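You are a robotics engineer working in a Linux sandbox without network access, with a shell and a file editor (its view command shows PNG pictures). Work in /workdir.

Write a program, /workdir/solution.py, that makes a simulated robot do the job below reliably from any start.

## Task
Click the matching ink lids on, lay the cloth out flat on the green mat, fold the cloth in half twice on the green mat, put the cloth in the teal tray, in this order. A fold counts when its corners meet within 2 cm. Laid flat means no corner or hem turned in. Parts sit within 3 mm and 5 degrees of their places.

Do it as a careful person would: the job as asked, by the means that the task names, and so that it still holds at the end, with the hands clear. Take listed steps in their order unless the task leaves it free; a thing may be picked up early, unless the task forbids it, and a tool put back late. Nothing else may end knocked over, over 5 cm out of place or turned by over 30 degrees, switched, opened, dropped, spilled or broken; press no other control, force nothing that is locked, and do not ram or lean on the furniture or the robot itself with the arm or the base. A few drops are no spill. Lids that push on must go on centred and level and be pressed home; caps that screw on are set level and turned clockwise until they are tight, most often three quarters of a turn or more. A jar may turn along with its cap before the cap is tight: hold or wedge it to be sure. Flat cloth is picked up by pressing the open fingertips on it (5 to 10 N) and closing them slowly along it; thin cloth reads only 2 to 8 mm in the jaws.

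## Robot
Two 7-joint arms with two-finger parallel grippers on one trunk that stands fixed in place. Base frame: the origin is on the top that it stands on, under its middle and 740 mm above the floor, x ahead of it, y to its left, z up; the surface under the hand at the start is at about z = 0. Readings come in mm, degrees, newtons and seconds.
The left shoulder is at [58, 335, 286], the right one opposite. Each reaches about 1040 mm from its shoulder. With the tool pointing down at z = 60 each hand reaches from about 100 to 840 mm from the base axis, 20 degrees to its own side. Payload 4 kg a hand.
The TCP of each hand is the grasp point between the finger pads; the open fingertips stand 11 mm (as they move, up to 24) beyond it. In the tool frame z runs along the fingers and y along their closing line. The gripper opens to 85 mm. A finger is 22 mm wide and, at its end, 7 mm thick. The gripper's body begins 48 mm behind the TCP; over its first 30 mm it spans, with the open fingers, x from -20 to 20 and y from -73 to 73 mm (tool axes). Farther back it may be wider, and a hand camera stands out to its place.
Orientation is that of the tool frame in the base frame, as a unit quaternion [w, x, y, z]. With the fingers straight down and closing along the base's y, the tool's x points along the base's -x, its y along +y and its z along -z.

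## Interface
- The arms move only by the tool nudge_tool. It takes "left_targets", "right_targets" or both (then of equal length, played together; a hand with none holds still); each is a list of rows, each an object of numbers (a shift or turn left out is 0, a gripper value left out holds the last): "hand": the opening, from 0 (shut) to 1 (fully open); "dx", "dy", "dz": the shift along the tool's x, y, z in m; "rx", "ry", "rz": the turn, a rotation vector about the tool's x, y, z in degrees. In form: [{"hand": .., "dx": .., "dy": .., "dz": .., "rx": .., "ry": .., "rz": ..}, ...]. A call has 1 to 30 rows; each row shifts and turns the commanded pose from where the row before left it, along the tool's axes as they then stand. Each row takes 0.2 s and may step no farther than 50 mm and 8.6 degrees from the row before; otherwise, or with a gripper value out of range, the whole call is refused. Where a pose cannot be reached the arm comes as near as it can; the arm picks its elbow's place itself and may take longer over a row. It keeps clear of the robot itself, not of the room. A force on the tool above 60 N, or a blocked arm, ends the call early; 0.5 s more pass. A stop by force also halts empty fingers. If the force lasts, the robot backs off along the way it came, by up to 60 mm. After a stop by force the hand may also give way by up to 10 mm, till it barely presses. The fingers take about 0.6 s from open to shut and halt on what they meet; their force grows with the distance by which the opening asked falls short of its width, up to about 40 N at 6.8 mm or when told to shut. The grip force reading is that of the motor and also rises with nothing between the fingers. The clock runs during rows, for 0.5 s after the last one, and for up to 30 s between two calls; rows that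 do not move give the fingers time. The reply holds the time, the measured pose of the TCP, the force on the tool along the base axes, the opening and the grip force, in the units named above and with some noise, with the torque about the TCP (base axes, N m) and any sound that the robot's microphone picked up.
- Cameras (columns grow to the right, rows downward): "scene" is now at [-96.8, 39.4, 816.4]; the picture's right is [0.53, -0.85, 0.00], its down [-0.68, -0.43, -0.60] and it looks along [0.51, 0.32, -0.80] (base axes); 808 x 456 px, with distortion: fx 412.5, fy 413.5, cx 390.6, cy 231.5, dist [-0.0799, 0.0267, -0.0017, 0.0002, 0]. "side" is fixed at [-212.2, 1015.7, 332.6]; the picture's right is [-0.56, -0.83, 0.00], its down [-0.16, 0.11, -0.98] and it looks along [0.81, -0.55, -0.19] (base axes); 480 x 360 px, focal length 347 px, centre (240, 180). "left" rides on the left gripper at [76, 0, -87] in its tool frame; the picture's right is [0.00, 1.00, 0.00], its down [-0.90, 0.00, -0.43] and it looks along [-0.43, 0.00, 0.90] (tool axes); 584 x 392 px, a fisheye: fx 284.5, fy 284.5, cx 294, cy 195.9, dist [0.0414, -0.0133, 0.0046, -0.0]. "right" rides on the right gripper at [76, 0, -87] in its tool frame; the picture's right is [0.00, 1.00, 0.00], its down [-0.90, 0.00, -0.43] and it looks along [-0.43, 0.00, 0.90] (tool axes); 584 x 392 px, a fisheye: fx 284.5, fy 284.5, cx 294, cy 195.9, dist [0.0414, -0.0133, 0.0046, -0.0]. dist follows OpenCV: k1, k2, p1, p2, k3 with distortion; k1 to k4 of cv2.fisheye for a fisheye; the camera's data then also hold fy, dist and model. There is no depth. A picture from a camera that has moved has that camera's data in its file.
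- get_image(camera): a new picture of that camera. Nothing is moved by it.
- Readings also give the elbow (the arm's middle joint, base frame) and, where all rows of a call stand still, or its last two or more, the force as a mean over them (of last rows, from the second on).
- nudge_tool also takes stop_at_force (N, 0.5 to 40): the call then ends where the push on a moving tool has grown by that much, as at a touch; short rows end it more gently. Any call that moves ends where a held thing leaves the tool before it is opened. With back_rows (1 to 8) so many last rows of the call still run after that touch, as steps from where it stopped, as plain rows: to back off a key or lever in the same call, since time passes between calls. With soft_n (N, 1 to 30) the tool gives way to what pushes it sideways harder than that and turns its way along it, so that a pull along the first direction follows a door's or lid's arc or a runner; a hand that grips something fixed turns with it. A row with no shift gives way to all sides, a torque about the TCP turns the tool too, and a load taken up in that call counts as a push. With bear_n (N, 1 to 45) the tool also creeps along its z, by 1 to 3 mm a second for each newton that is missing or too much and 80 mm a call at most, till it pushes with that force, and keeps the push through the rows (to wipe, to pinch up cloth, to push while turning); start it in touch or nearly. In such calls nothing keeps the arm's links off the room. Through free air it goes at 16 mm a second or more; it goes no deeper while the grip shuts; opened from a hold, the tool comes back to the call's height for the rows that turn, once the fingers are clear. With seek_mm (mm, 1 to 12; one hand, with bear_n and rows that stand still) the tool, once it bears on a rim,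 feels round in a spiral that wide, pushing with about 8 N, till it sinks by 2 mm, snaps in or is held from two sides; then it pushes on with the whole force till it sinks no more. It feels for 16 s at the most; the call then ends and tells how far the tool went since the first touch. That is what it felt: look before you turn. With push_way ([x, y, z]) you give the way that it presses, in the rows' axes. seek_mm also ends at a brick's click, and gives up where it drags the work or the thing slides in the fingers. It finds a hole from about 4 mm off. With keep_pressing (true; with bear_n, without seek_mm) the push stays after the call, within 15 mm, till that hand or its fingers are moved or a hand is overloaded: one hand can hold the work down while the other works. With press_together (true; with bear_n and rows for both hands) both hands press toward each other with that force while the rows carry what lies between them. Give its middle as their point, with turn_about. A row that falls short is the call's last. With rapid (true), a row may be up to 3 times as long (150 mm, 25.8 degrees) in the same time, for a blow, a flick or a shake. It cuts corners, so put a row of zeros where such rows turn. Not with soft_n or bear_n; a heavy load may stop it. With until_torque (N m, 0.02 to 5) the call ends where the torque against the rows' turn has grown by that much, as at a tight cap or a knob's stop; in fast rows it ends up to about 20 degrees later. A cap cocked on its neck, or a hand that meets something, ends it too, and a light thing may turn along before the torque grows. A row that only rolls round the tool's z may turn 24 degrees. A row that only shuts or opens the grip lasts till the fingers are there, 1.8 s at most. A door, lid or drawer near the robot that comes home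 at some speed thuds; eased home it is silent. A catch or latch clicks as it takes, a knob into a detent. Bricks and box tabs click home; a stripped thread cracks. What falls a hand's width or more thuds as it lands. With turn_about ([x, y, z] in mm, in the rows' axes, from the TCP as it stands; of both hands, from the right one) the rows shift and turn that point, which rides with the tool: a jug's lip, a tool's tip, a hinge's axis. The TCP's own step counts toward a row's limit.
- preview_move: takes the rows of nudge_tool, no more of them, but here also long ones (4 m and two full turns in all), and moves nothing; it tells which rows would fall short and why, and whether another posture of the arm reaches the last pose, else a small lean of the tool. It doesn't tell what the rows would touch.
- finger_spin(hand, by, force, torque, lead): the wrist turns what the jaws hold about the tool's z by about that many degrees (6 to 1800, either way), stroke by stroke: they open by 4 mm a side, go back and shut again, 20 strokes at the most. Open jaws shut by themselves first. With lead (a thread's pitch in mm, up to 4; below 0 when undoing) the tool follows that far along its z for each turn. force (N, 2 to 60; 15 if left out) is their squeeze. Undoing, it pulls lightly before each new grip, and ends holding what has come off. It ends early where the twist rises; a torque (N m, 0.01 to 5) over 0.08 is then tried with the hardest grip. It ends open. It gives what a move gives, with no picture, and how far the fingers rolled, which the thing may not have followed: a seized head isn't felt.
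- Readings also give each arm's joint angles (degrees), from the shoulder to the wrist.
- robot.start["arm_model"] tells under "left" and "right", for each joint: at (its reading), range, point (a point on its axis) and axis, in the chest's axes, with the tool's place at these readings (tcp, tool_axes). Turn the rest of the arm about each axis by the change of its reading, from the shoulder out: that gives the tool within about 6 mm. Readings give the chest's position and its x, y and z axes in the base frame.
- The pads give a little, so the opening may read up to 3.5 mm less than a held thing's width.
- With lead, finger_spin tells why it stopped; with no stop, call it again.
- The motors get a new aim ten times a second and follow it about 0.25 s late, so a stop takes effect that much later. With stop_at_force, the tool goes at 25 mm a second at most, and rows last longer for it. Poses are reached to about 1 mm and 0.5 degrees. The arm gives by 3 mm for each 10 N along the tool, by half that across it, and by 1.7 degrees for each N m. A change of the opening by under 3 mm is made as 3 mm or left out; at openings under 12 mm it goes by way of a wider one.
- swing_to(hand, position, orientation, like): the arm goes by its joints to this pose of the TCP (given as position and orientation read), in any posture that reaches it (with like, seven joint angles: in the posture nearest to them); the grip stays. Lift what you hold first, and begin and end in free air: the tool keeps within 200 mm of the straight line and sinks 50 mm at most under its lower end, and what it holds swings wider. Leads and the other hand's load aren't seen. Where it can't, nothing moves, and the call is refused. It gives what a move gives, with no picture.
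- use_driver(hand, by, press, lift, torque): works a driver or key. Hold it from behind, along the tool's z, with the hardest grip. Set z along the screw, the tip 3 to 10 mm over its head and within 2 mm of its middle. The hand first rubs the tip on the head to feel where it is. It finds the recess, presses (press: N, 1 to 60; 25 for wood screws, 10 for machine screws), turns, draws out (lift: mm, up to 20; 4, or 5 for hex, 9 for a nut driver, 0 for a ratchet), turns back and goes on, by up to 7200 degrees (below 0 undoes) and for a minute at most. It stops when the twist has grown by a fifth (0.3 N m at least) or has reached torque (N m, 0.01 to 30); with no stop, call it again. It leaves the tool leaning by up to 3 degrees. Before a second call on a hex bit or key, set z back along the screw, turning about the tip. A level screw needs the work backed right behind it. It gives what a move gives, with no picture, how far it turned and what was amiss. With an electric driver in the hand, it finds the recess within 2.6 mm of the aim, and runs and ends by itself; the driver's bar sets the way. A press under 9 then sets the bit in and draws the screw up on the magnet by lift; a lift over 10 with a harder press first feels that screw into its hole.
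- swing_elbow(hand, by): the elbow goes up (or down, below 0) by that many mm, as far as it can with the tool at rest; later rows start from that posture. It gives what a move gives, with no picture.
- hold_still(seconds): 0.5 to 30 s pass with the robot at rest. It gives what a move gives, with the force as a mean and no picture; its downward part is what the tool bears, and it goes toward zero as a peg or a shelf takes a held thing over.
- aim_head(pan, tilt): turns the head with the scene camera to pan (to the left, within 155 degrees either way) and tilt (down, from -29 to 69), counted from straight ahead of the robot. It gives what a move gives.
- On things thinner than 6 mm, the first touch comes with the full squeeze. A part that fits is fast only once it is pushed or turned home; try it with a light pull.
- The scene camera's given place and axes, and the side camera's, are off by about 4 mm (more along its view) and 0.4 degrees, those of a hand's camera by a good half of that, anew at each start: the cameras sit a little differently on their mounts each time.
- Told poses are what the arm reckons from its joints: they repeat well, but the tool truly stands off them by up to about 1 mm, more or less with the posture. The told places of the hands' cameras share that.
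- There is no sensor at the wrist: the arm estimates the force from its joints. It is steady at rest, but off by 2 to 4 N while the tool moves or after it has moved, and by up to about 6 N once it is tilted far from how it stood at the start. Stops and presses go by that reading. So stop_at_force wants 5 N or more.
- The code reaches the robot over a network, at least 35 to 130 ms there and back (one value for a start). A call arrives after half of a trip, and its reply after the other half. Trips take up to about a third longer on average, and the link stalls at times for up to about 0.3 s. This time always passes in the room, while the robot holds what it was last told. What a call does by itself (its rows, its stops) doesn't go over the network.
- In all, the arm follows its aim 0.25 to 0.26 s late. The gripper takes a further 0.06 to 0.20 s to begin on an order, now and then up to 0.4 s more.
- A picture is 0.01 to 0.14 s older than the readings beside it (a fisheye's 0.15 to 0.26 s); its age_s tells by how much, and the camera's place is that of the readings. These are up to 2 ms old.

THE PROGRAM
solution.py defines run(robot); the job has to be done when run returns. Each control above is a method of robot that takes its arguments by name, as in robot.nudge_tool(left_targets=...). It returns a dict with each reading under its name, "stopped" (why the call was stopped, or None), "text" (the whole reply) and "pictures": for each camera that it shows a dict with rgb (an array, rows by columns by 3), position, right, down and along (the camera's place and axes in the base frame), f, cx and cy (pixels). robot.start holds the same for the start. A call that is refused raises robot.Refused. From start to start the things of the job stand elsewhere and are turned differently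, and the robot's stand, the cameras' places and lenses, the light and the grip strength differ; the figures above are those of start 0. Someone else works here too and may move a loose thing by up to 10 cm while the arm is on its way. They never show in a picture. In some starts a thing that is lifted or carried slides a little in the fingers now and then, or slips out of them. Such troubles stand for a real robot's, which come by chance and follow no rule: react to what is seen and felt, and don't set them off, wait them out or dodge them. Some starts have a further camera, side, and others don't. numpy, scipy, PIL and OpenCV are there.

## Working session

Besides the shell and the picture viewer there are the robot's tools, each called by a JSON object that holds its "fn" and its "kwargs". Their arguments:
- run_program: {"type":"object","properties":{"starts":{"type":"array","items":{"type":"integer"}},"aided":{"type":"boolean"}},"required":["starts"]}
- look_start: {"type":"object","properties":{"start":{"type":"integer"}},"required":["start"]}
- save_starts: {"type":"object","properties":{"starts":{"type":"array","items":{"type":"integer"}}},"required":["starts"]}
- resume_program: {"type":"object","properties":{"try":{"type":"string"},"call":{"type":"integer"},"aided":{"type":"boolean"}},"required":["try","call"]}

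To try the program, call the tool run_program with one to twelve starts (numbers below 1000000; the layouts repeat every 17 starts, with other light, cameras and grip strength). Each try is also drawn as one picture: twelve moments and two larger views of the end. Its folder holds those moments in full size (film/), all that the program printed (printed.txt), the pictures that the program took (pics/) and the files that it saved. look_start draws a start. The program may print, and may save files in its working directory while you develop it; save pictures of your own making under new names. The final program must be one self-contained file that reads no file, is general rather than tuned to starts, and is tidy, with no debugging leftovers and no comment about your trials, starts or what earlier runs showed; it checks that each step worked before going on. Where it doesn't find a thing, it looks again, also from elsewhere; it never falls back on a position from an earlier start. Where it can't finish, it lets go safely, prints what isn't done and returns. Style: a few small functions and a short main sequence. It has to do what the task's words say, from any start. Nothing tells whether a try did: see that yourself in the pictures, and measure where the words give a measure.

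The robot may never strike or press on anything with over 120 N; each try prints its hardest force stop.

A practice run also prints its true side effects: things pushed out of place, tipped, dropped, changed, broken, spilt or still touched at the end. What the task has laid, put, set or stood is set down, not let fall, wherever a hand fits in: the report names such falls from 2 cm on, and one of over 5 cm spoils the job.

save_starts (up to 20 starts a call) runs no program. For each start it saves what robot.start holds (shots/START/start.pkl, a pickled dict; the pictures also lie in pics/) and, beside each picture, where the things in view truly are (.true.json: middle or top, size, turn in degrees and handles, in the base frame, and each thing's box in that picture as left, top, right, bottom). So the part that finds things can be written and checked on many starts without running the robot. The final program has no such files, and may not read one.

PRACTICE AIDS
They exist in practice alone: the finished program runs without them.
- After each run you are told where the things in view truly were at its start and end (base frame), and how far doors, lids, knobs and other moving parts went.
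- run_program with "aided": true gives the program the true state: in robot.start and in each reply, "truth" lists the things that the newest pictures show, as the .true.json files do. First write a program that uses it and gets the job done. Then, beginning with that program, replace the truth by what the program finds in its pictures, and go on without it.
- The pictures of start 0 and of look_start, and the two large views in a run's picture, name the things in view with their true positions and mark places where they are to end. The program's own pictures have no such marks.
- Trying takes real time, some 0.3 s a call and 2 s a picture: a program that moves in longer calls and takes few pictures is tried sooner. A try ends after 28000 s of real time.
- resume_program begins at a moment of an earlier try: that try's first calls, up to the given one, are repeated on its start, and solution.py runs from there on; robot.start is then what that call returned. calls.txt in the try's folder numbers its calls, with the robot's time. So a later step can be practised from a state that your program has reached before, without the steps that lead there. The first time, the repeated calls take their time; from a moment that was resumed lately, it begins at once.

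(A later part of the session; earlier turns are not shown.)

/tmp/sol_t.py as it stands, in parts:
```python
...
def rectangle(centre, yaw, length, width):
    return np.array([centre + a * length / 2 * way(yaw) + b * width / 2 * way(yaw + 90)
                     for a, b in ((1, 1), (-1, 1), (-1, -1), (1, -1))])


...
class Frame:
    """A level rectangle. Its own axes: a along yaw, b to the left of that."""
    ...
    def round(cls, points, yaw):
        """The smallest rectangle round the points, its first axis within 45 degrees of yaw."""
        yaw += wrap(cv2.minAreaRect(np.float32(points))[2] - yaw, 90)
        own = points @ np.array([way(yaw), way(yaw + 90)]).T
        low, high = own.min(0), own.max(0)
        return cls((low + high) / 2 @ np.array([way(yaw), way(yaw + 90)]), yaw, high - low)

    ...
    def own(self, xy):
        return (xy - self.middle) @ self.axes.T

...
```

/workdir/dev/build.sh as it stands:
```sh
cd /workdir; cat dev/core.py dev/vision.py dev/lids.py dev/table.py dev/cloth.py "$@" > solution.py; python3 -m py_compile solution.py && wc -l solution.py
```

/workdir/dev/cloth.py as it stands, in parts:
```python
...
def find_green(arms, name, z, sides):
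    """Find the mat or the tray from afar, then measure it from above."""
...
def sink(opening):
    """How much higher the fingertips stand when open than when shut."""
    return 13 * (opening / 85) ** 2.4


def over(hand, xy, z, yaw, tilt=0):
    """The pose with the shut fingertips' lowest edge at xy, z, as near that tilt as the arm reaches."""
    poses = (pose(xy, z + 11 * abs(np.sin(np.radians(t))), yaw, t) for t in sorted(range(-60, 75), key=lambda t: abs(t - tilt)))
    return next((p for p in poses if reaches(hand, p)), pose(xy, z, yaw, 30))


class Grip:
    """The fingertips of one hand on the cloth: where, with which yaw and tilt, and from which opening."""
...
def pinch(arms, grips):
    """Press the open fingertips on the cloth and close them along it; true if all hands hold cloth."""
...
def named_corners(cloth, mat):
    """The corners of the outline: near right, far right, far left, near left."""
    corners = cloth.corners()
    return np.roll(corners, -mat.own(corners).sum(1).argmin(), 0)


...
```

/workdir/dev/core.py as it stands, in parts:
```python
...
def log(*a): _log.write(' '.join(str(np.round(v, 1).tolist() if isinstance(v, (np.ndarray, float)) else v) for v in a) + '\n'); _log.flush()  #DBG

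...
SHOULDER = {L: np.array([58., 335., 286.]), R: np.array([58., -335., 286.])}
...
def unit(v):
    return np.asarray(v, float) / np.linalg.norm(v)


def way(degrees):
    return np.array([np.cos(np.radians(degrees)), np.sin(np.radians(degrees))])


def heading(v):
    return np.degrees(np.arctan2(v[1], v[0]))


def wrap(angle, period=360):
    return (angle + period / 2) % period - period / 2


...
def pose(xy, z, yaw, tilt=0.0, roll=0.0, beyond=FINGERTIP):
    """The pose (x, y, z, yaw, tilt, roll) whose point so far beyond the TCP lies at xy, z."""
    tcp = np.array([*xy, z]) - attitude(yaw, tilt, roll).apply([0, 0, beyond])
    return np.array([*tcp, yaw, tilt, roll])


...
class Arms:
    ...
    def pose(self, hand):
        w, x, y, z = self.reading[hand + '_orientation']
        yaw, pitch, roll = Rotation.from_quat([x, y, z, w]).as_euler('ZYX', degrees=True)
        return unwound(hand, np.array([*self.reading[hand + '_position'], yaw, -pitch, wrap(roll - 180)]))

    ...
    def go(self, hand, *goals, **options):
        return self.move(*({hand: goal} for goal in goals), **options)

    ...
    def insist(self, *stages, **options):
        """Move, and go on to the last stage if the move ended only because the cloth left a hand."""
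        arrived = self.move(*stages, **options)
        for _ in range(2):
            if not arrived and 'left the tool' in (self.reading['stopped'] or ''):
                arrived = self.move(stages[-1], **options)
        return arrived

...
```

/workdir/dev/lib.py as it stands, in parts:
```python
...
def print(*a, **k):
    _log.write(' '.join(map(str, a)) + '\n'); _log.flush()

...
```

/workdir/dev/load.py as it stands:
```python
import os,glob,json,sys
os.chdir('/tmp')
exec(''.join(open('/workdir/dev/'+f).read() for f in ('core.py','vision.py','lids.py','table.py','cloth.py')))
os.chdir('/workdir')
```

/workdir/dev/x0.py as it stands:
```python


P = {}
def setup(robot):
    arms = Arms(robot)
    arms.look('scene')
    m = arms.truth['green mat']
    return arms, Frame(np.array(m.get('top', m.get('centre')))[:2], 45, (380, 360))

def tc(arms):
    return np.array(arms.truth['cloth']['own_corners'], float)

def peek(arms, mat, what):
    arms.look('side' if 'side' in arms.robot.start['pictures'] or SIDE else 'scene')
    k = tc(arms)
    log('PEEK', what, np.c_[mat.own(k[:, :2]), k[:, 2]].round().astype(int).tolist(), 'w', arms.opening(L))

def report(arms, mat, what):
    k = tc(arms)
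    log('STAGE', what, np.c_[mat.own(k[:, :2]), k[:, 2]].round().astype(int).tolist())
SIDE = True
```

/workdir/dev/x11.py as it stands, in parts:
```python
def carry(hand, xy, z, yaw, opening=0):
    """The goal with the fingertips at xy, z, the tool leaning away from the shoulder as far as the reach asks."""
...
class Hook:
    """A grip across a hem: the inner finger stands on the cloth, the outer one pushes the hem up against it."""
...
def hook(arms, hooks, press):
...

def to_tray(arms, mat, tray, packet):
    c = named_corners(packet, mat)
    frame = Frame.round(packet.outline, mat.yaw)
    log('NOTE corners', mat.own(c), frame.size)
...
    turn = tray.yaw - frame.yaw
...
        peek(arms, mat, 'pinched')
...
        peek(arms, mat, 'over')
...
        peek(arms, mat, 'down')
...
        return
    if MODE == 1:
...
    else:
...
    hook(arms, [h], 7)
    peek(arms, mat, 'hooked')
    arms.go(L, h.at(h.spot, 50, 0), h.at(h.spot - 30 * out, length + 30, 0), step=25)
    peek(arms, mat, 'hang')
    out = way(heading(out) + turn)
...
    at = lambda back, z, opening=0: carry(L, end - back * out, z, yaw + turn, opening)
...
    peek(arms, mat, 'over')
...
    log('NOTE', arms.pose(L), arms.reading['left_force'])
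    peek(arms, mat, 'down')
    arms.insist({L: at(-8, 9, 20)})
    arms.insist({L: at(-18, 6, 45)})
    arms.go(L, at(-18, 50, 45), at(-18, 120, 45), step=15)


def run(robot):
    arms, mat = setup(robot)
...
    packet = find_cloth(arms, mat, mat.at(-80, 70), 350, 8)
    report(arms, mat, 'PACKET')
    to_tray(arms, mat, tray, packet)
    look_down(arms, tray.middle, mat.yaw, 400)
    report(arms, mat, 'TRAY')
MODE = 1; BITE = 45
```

View /tmp/a.png

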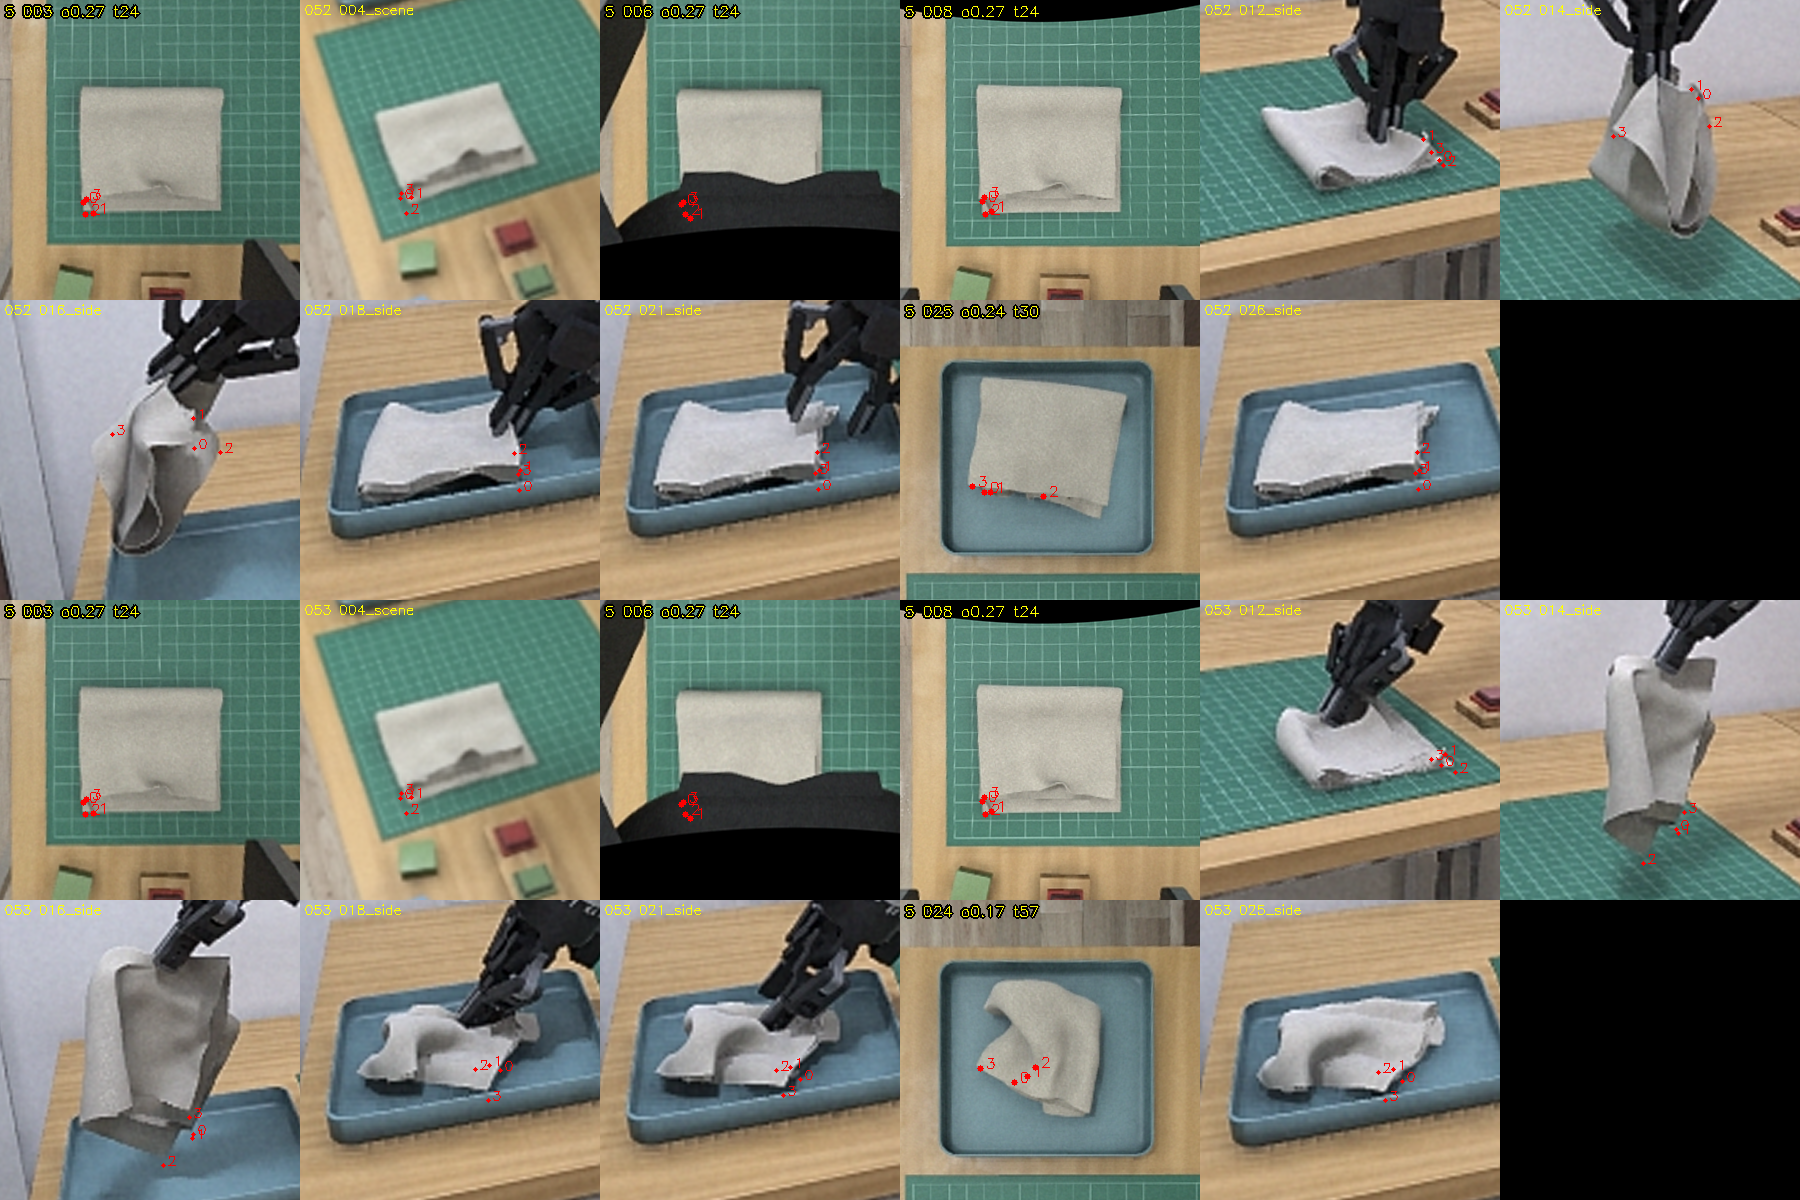

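```bash
cd /workdir; python3 - <<'E'
s=open('dev/x11.py').read()
a=s.index('def to_tray'); b=s.index('def run(')
s=s[:a]+'''def to_tray(arms, mat, tray, packet):
    c = named_corners(packet, mat)
    frame = Frame.round(packet.outline, mat.yaw)
    log('NOTE corners', mat.own(c), frame.size)
    into = lambda xy: tray.at(*frame.own(xy))
    turn = tray.yaw - frame.yaw
    if MODE == 3:
        spot = frame.at(frame.size[0] / 2 - 10, 0)
        end = into(spot) + 10 * tray.axes[0]
        g = Grip(L, spot, frame.yaw, 45, 44, floor=1)
        pinch(arms, [g])
        peek(arms, mat, 'pinched')
        at = lambda share, z, opening=0: (over(L, spot + share * (end - spot), z - sink(opening), frame.yaw, 45), opening)
        arms.go(L, at(0.05, 30), at(0.25, 55), at(0.5, 58), step=20)
        peek(arms, mat, 'rim')
        arms.go(L, at(0.8, 50), step=20)
        peek(arms, mat, 'over')
        arms.go(L, at(1, 14), step=15)
        peek(arms, mat, 'down')
        arms.insist({L: at(1, 8, 20)})
        arms.insist({L: at(1, 8, 45)})
        arms.go(L, at(1, 50, 45), at(0.9, 120, 45), step=15)
        return
    if MODE == 1:
        out, hem, length = -frame.axes[0], frame.at(-frame.size[0] / 2, frame.size[1] / 2 - 38), frame.size[0]
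    else:
        out, hem, length = unit(frame.axes[1] - frame.axes[0]), c[3], 205
    yaw = heading(out) + 90 - 180 * (MODE == 2)
    h = Hook(L, hem, out, yaw, BITE, layers=4)
    hook(arms, [h], 7)
    peek(arms, mat, 'hooked')
    arms.go(L, h.at(h.spot, 50, 0), h.at(h.spot - 30 * out, length + 30, 0), step=25)
    peek(arms, mat, 'hang')
    out = way(heading(out) + turn)
    end = into(h.spot)
    at = lambda back, z, opening=0: carry(L, end - back * out, z, yaw + turn, opening)
    arms.go(L, at(length / 2, length + 35), step=30)
    peek(arms, mat, 'over')
    arms.insist(*({L: at(back, z)} for back, z in ((length / 2, length - 25), (0.27 * length, 0.4 * length), (0, 12))), step=15)
    log('NOTE', arms.pose(L), arms.reading['left_force'])
    peek(arms, mat, 'down')
    arms.insist({L: at(-8, 9, 20)})
    arms.insist({L: at(-18, 6, 45)})
    arms.go(L, at(-18, 50, 45), at(-18, 120, 45), step=15)


'''+s[b:]
s=s.replace("""    tray = find_green(arms, 'tray', 26, (170, 270))
    log('NOTE', tray.middle, tray.yaw, tray.size, arms.truth['cloth tray'])
""","    tray = Frame((885, 737), 45, (204, 224))\n").replace("MODE = 2; BITE = 45","MODE = 1; BITE = 45").replace("    peek(arms, mat, 'tray')\n","")
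open('dev/x11.py','w').write(s)
E
bash dev/build.sh dev/x0.py dev/x11.py
```

```text
1120 solution.py
```

{"fn": "resume_program", "kwargs": {"try": "050_start5", "call": 78, "aided": true}}

```text
start 5: the program ran to its end; ended at 182 s after 19 calls; force stops 0; side effects: none; picture: runs/054_start5/film.png
truly, at the start (base frame, mm): ink pad block middle [419.0, 309.0, 13.0], turned -136.0 degrees; red ink pad lid middle [306.0, 335.0, 8.0], turned 18.0 degrees; green ink pad lid middle [405.0, 440.0, 8.0], turned -148.0 degrees; blue ink pad lid middle [335.0, 404.0, 8.0], turned 142.0 degrees; cloth middle [570.0, 156.0, 17.0], its own corners [[628.0, 110.0, 1.0], [542.0, 54.0, 1.0], [456.0, 177.0, 9.0], [624.0, 246.0, 3.0]], 33% lying open; green mat top [677.0, 500.0, 2.0], turned -135.0 degrees; cloth tray top [885.0, 737.0, 4.0], turned -135.0 degrees
truly, at the end (base frame, mm): ink pad block middle [419.0, 309.0, 13.0], turned -136.0 degrees; red ink pad lid middle [306.0, 335.0, 8.0], turned 18.0 degrees; green ink pad lid middle [405.0, 440.0, 8.0], turned -148.0 degrees; blue ink pad lid middle [335.0, 404.0, 8.0], turned 142.0 degrees; cloth middle [890.0, 761.0, 15.0], its own corners [[801.0, 760.0, 17.0], [804.0, 741.0, 5.0], [799.0, 807.0, 5.0], [802.0, 757.0, 27.0]], 26% lying open; green mat top [677.0, 500.0, 2.0], turned -135.0 degrees; cloth tray top [885.0, 737.0, 4.0], turned -135.0 degrees; teal tray middle [885.0, 737.0, 13.0], turned -135.0 degrees
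```

```bash
cd /workdir; sed -i 's/^MODE = 1; BITE = 45/MODE = 2; BITE = 58/' dev/x11.py; bash dev/build.sh dev/x0.py dev/x11.py
```

```text
1120 solution.py
```

{"fn": "resume_program", "kwargs": {"try": "050_start5", "call": 78, "aided": true}}

```text
start 5: the program ran to its end; ended at 180 s after 18 calls; force stops 0; side effects: none; picture: runs/055_start5/film.png
truly, at the start (base frame, mm): ink pad block middle [419.0, 309.0, 13.0], turned -136.0 degrees; red ink pad lid middle [306.0, 335.0, 8.0], turned 18.0 degrees; green ink pad lid middle [405.0, 440.0, 8.0], turned -148.0 degrees; blue ink pad lid middle [335.0, 404.0, 8.0], turned 142.0 degrees; cloth middle [570.0, 156.0, 17.0], its own corners [[628.0, 110.0, 1.0], [542.0, 54.0, 1.0], [456.0, 177.0, 9.0], [624.0, 246.0, 3.0]], 33% lying open; green mat top [677.0, 500.0, 2.0], turned -135.0 degrees; cloth tray top [885.0, 737.0, 4.0], turned -135.0 degrees
truly, at the end (base frame, mm): ink pad block middle [419.0, 309.0, 13.0], turned -136.0 degrees; red ink pad lid middle [306.0, 335.0, 8.0], turned 18.0 degrees; green ink pad lid middle [405.0, 440.0, 8.0], turned -148.0 degrees; blue ink pad lid middle [335.0, 404.0, 8.0], turned 142.0 degrees; cloth middle [891.0, 752.0, 15.0], its own corners [[802.0, 738.0, 13.0], [809.0, 729.0, 16.0], [813.0, 731.0, 5.0], [802.0, 741.0, 14.0]], 24% lying open; green mat top [677.0, 500.0, 2.0], turned -135.0 degrees; cloth tray top [885.0, 737.0, 4.0], turned -135.0 degrees; teal tray middle [885.0, 737.0, 13.0], turned -135.0 degrees
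```

```bash
cd /workdir; sed -i 's/^MODE = 2/MODE = 3/' dev/x11.py; bash dev/build.sh dev/x0.py dev/x11.py
```

```text
1120 solution.py
```

{"fn": "resume_program", "kwargs": {"try": "050_start5", "call": 78, "aided": true}}

```text
start 5: the program ran to its end; ended at 183 s after 18 calls; force stops 0; side effects: none; picture: runs/056_start5/film.png
truly, at the start (base frame, mm): ink pad block middle [419.0, 309.0, 13.0], turned -136.0 degrees; red ink pad lid middle [306.0, 335.0, 8.0], turned 18.0 degrees; green ink pad lid middle [405.0, 440.0, 8.0], turned -148.0 degrees; blue ink pad lid middle [335.0, 404.0, 8.0], turned 142.0 degrees; cloth middle [570.0, 156.0, 17.0], its own corners [[628.0, 110.0, 1.0], [542.0, 54.0, 1.0], [456.0, 177.0, 9.0], [624.0, 246.0, 3.0]], 33% lying open; green mat top [677.0, 500.0, 2.0], turned -135.0 degrees; cloth tray top [885.0, 737.0, 4.0], turned -135.0 degrees
truly, at the end (base frame, mm): ink pad block middle [419.0, 309.0, 13.0], turned -136.0 degrees; red ink pad lid middle [306.0, 335.0, 8.0], turned 18.0 degrees; green ink pad lid middle [405.0, 440.0, 8.0], turned -148.0 degrees; blue ink pad lid middle [335.0, 404.0, 8.0], turned 142.0 degrees; cloth middle [894.0, 754.0, 11.0], its own corners [[824.0, 733.0, 12.0], [807.0, 748.0, 23.0], [792.0, 755.0, 5.0], [820.0, 746.0, 8.0]], 26% lying open; green mat top [677.0, 500.0, 2.0], turned -135.0 degrees; cloth tray top [885.0, 737.0, 4.0], turned -135.0 degrees; teal tray middle [885.0, 737.0, 13.0], turned -135.0 degrees
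```

```bash
cd /workdir; python3 dev/seq.py 300 054 055 056
```

```text
STAGE PACKET [[-134, 140, 12], [-144, 129, 19], [-151, 139, 3], [-130, 137, 14]]
NOTE corners [[-146.8, -11.7], [-8.9, -9.5], [-7.9, 146.4], [-147.9, 137.9]] [143.2, 163.3]
NOTE [[-3.9, 1.5, 14.8]]
GRIP [(8.2, (0.0))] [[-6.7, -2.9, 15.9]]
PEEK hooked [[-114, 139, 23], [-124, 121, 8], [-127, 127, 3], [-111, 132, 27]] w 8.2
PEEK hang [[-82, 139, 191], [-89, 123, 178], [-154, 144, 3], [-71, 135, 195]] w 4.0
PEEK over [[344, 97, 184], [346, 78, 174], [315, 119, 5], [345, 95, 193]] w 4.0
NOTE [824.3, 745.8, 39.5, -46.8, 8.1, 28.0] [1.8, 2.2, 1.9]
PEEK down [[280, 99, 26], [273, 78, 13], [303, 131, 5], [279, 93, 33]] w 4.0
STAGE TRAY [[272, 96, 17], [260, 81, 5], [303, 131, 5], [270, 93, 27]]
STAGE PACKET [[-134, 140, 12], [-144, 129, 19], [-151, 139, 3], [-130, 137, 14]]
NOTE corners [[-146.8, -11.7], [-8.9, -9.5], [-7.9, 146.4], [-147.9, 137.9]] [143.2, 163.3]
NOTE [[-4.9, -0.1, 17.0]]
GRIP [(5.0, (0.0))] [[-5.6, 2.3, 12.1]]
PEEK hooked [[-104, 103, 36], [-110, 97, 23], [-109, 96, 10], [-104, 103, 42]] w 5.0
PEEK hang [[-81, 79, 266], [-88, 74, 253], [-88, 74, 240], [-81, 78, 272]] w 5.0
PEEK over [[337, -7, 268], [343, -18, 256], [353, -21, 248], [332, -6, 272]] w 4.3
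NOTE [831.3, 733.9, 39.2, 93.6, 13.2, -27.4] [2.4, 2.5, 0.7]
PEEK down [[274, 62, 47], [274, 54, 31], [281, 52, 20], [272, 61, 52]] w 5.0
STAGE TRAY [[257, 80, 13], [255, 69, 16], [260, 67, 5], [259, 82, 14]]
STAGE PACKET [[-134, 140, 12], [-144, 129, 19], [-151, 139, 3], [-130, 137, 14]]
NOTE corners [[-145.8, -12.7], [-7.9, -10.6], [-7.9, 146.4], [-147.9, 137.9]] [144.2, 164.4]
GRIP [(8.2, (45.0))]
PEEK pinched [[-129, 126, 8], [-138, 128, 19], [-144, 139, 3], [-120, 120, 10]] w 8.2
PEEK rim [[86, 89, 12], [78, 95, 20], [74, 112, 3], [97, 93, 24]] w 2.3
PEEK over [[193, 67, 31], [194, 94, 39], [192, 103, 20], [202, 68, 32]] w 2.3
PEEK down [[276, 61, 18], [272, 82, 24], [267, 98, 5], [284, 65, 13]] w 2.3
STAGE TRAY [[269, 61, 12], [267, 83, 23], [262, 99, 5], [275, 73, 8]]
```

View /tmp/a.png

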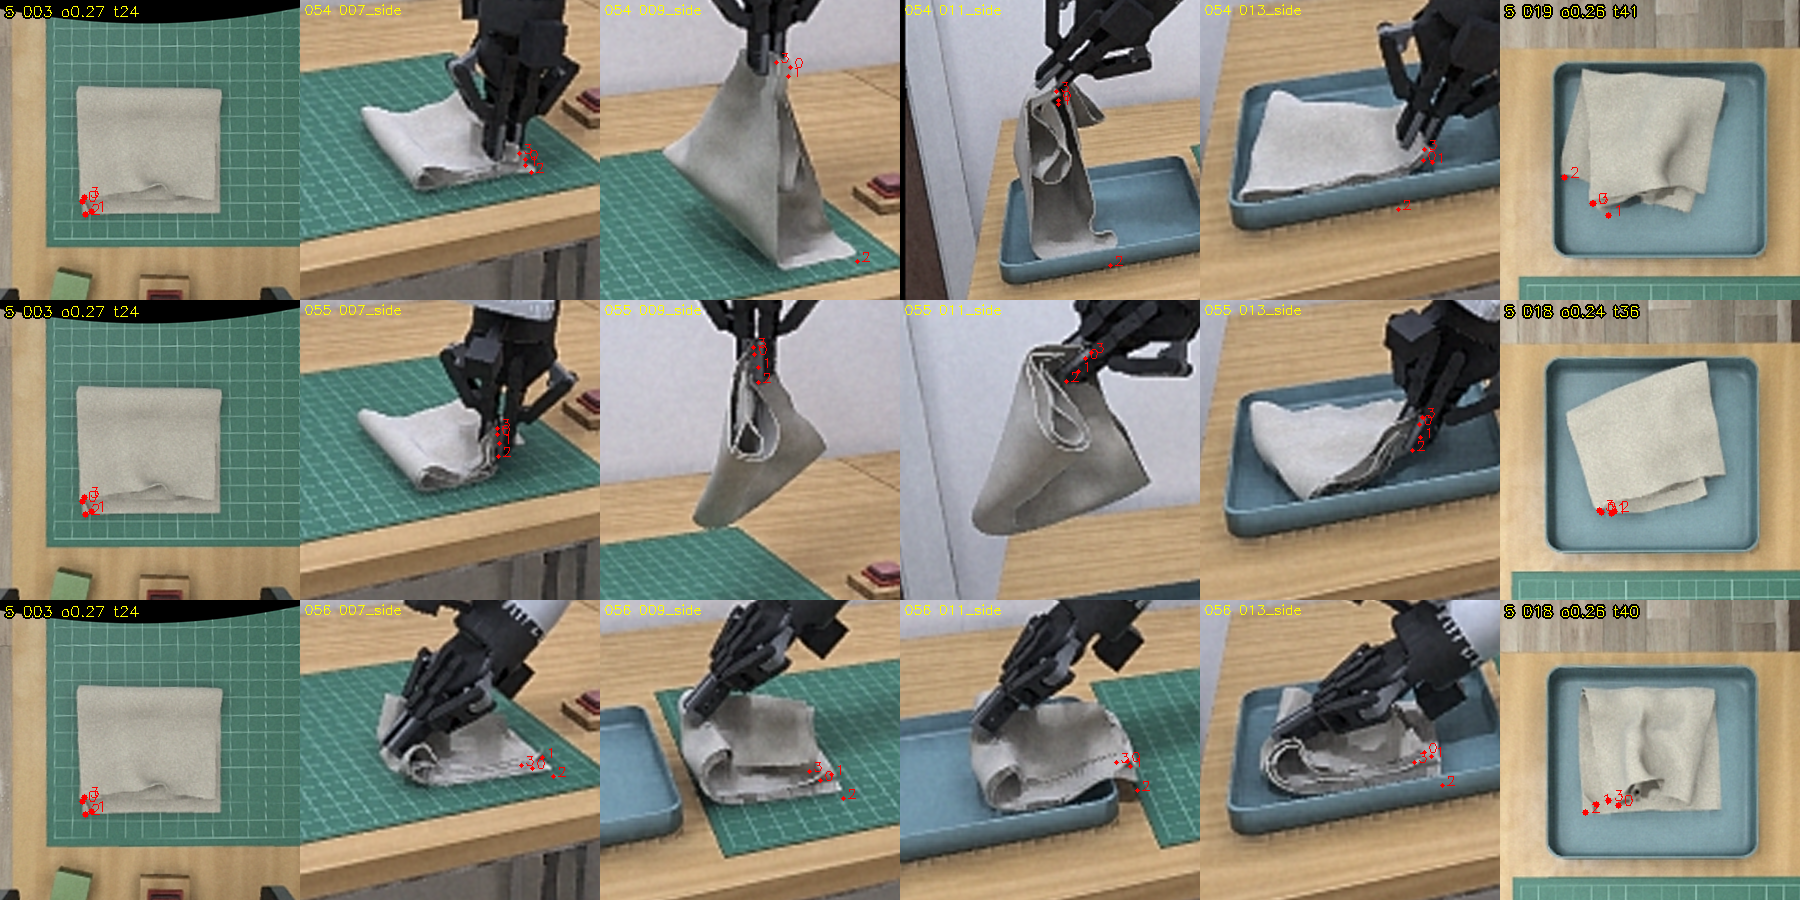

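```bash
cd /workdir; cat > /tmp/t.py <<'E'
exec(open('/workdir/dev/load.py').read())
for s in range(17):
    T={}
    for f in glob.glob(f'shots/{s}/pics/*.true.json')+glob.glob(f'shots/{s}/*.true.json'):
        j=json.load(open(f)); j=j if isinstance(j,list) else j.get('things',j)
        for t in j: T[t['name']]=t
    mat=Frame(np.array(T['green mat']['top'][:2]),45,(380,360)); b=T['ink pad block']
    r=mat.own(rectangle(np.array(b['centre'][:2]),b['yaw'],190,56))
    print(s,'block a',r[:,0].min().round(),r[:,0].max().round(),'b',r[:,1].min().round(),r[:,1].max().round(),'yaw',round(wrap(b['yaw']-45,180)),'R',mat.own(SHOULDER[R][:2]).round(),'tray',mat.own(np.array(T['cloth tray']['top'][:2])).round() if 'cloth tray' in T else None, 'cloth',mat.own(np.array(T['cloth']['centre'][:2])).round())
E
python3 /tmp/t.py
```

```text
0 block a -411.0 -215.0 b 27.0 109.0 yaw -8 R [-1028.  -153.] tray [319.  78.] cloth [-325. -120.]
1 block a -449.0 -254.0 b 53.0 132.0 yaw 7 R [-1028.  -153.] tray [326.   9.] cloth [-342. -162.]
2 block a -322.0 -124.0 b -4.0 103.0 yaw -16 R [-1027.  -203.] tray [315.  48.] cloth [-307. -112.]
3 block a -413.0 -222.0 b 56.0 115.0 yaw 1 R [-1027.  -203.] tray [329.  73.] cloth [-305. -164.]
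4 block a -434.0 -242.0 b 17.0 79.0 yaw -2 R [-1028.  -153.] tray [322.  38.] cloth [-326. -151.]
5 block a -413.0 -222.0 b 18.0 77.0 yaw -1 R [-1028.  -153.] tray [315.  21.] cloth [-319. -168.]
6 block a -412.0 -220.0 b 12.0 77.0 yaw 3 R [-1028.  -153.] tray [321.  10.] cloth [-349. -112.]
7 block a -414.0 -218.0 b 13.0 98.0 yaw 9 R [-1028.  -153.] tray [315.  21.] cloth [-308. -111.]
8 block a -420.0 -228.0 b 13.0 75.0 yaw 2 R [-1028.  -153.] tray [326.  21.] cloth [-299. -179.]
9 block a -304.0 -107.0 b -18.0 102.0 yaw 21 R [-1028.  -153.] tray [315.  21.] cloth [-308. -111.]
10 block a -301.0 -102.0 b -24.0 85.0 yaw -17 R [-1028.  -153.] tray [315.  21.] cloth [-308. -111.]
11 block a -428.0 -238.0 b 18.0 74.0 yaw 0 R [-977. -153.] tray [327.  45.] cloth [-305. -165.]
12 block a -415.0 -220.0 b 42.0 115.0 yaw -5 R [-1028.  -153.] tray [318.  33.] cloth [-335. -140.]
13 block a -441.0 -246.0 b 32.0 107.0 yaw -6 R [-1028.  -153.] tray [315.  21.] cloth [-308. -111.]
14 block a -466.0 -272.0 b 12.0 84.0 yaw 5 R [-978. -203.] tray [323.  73.] cloth [-307. -112.]
15 block a -403.0 -209.0 b 30.0 99.0 yaw 4 R [-977. -153.] tray [324.  35.] cloth [-288. -154.]
16 block a -372.0 -179.0 b 21.0 90.0 yaw 4 R [-1027.  -203.] tray [315.  20.] cloth [-307. -112.]
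```

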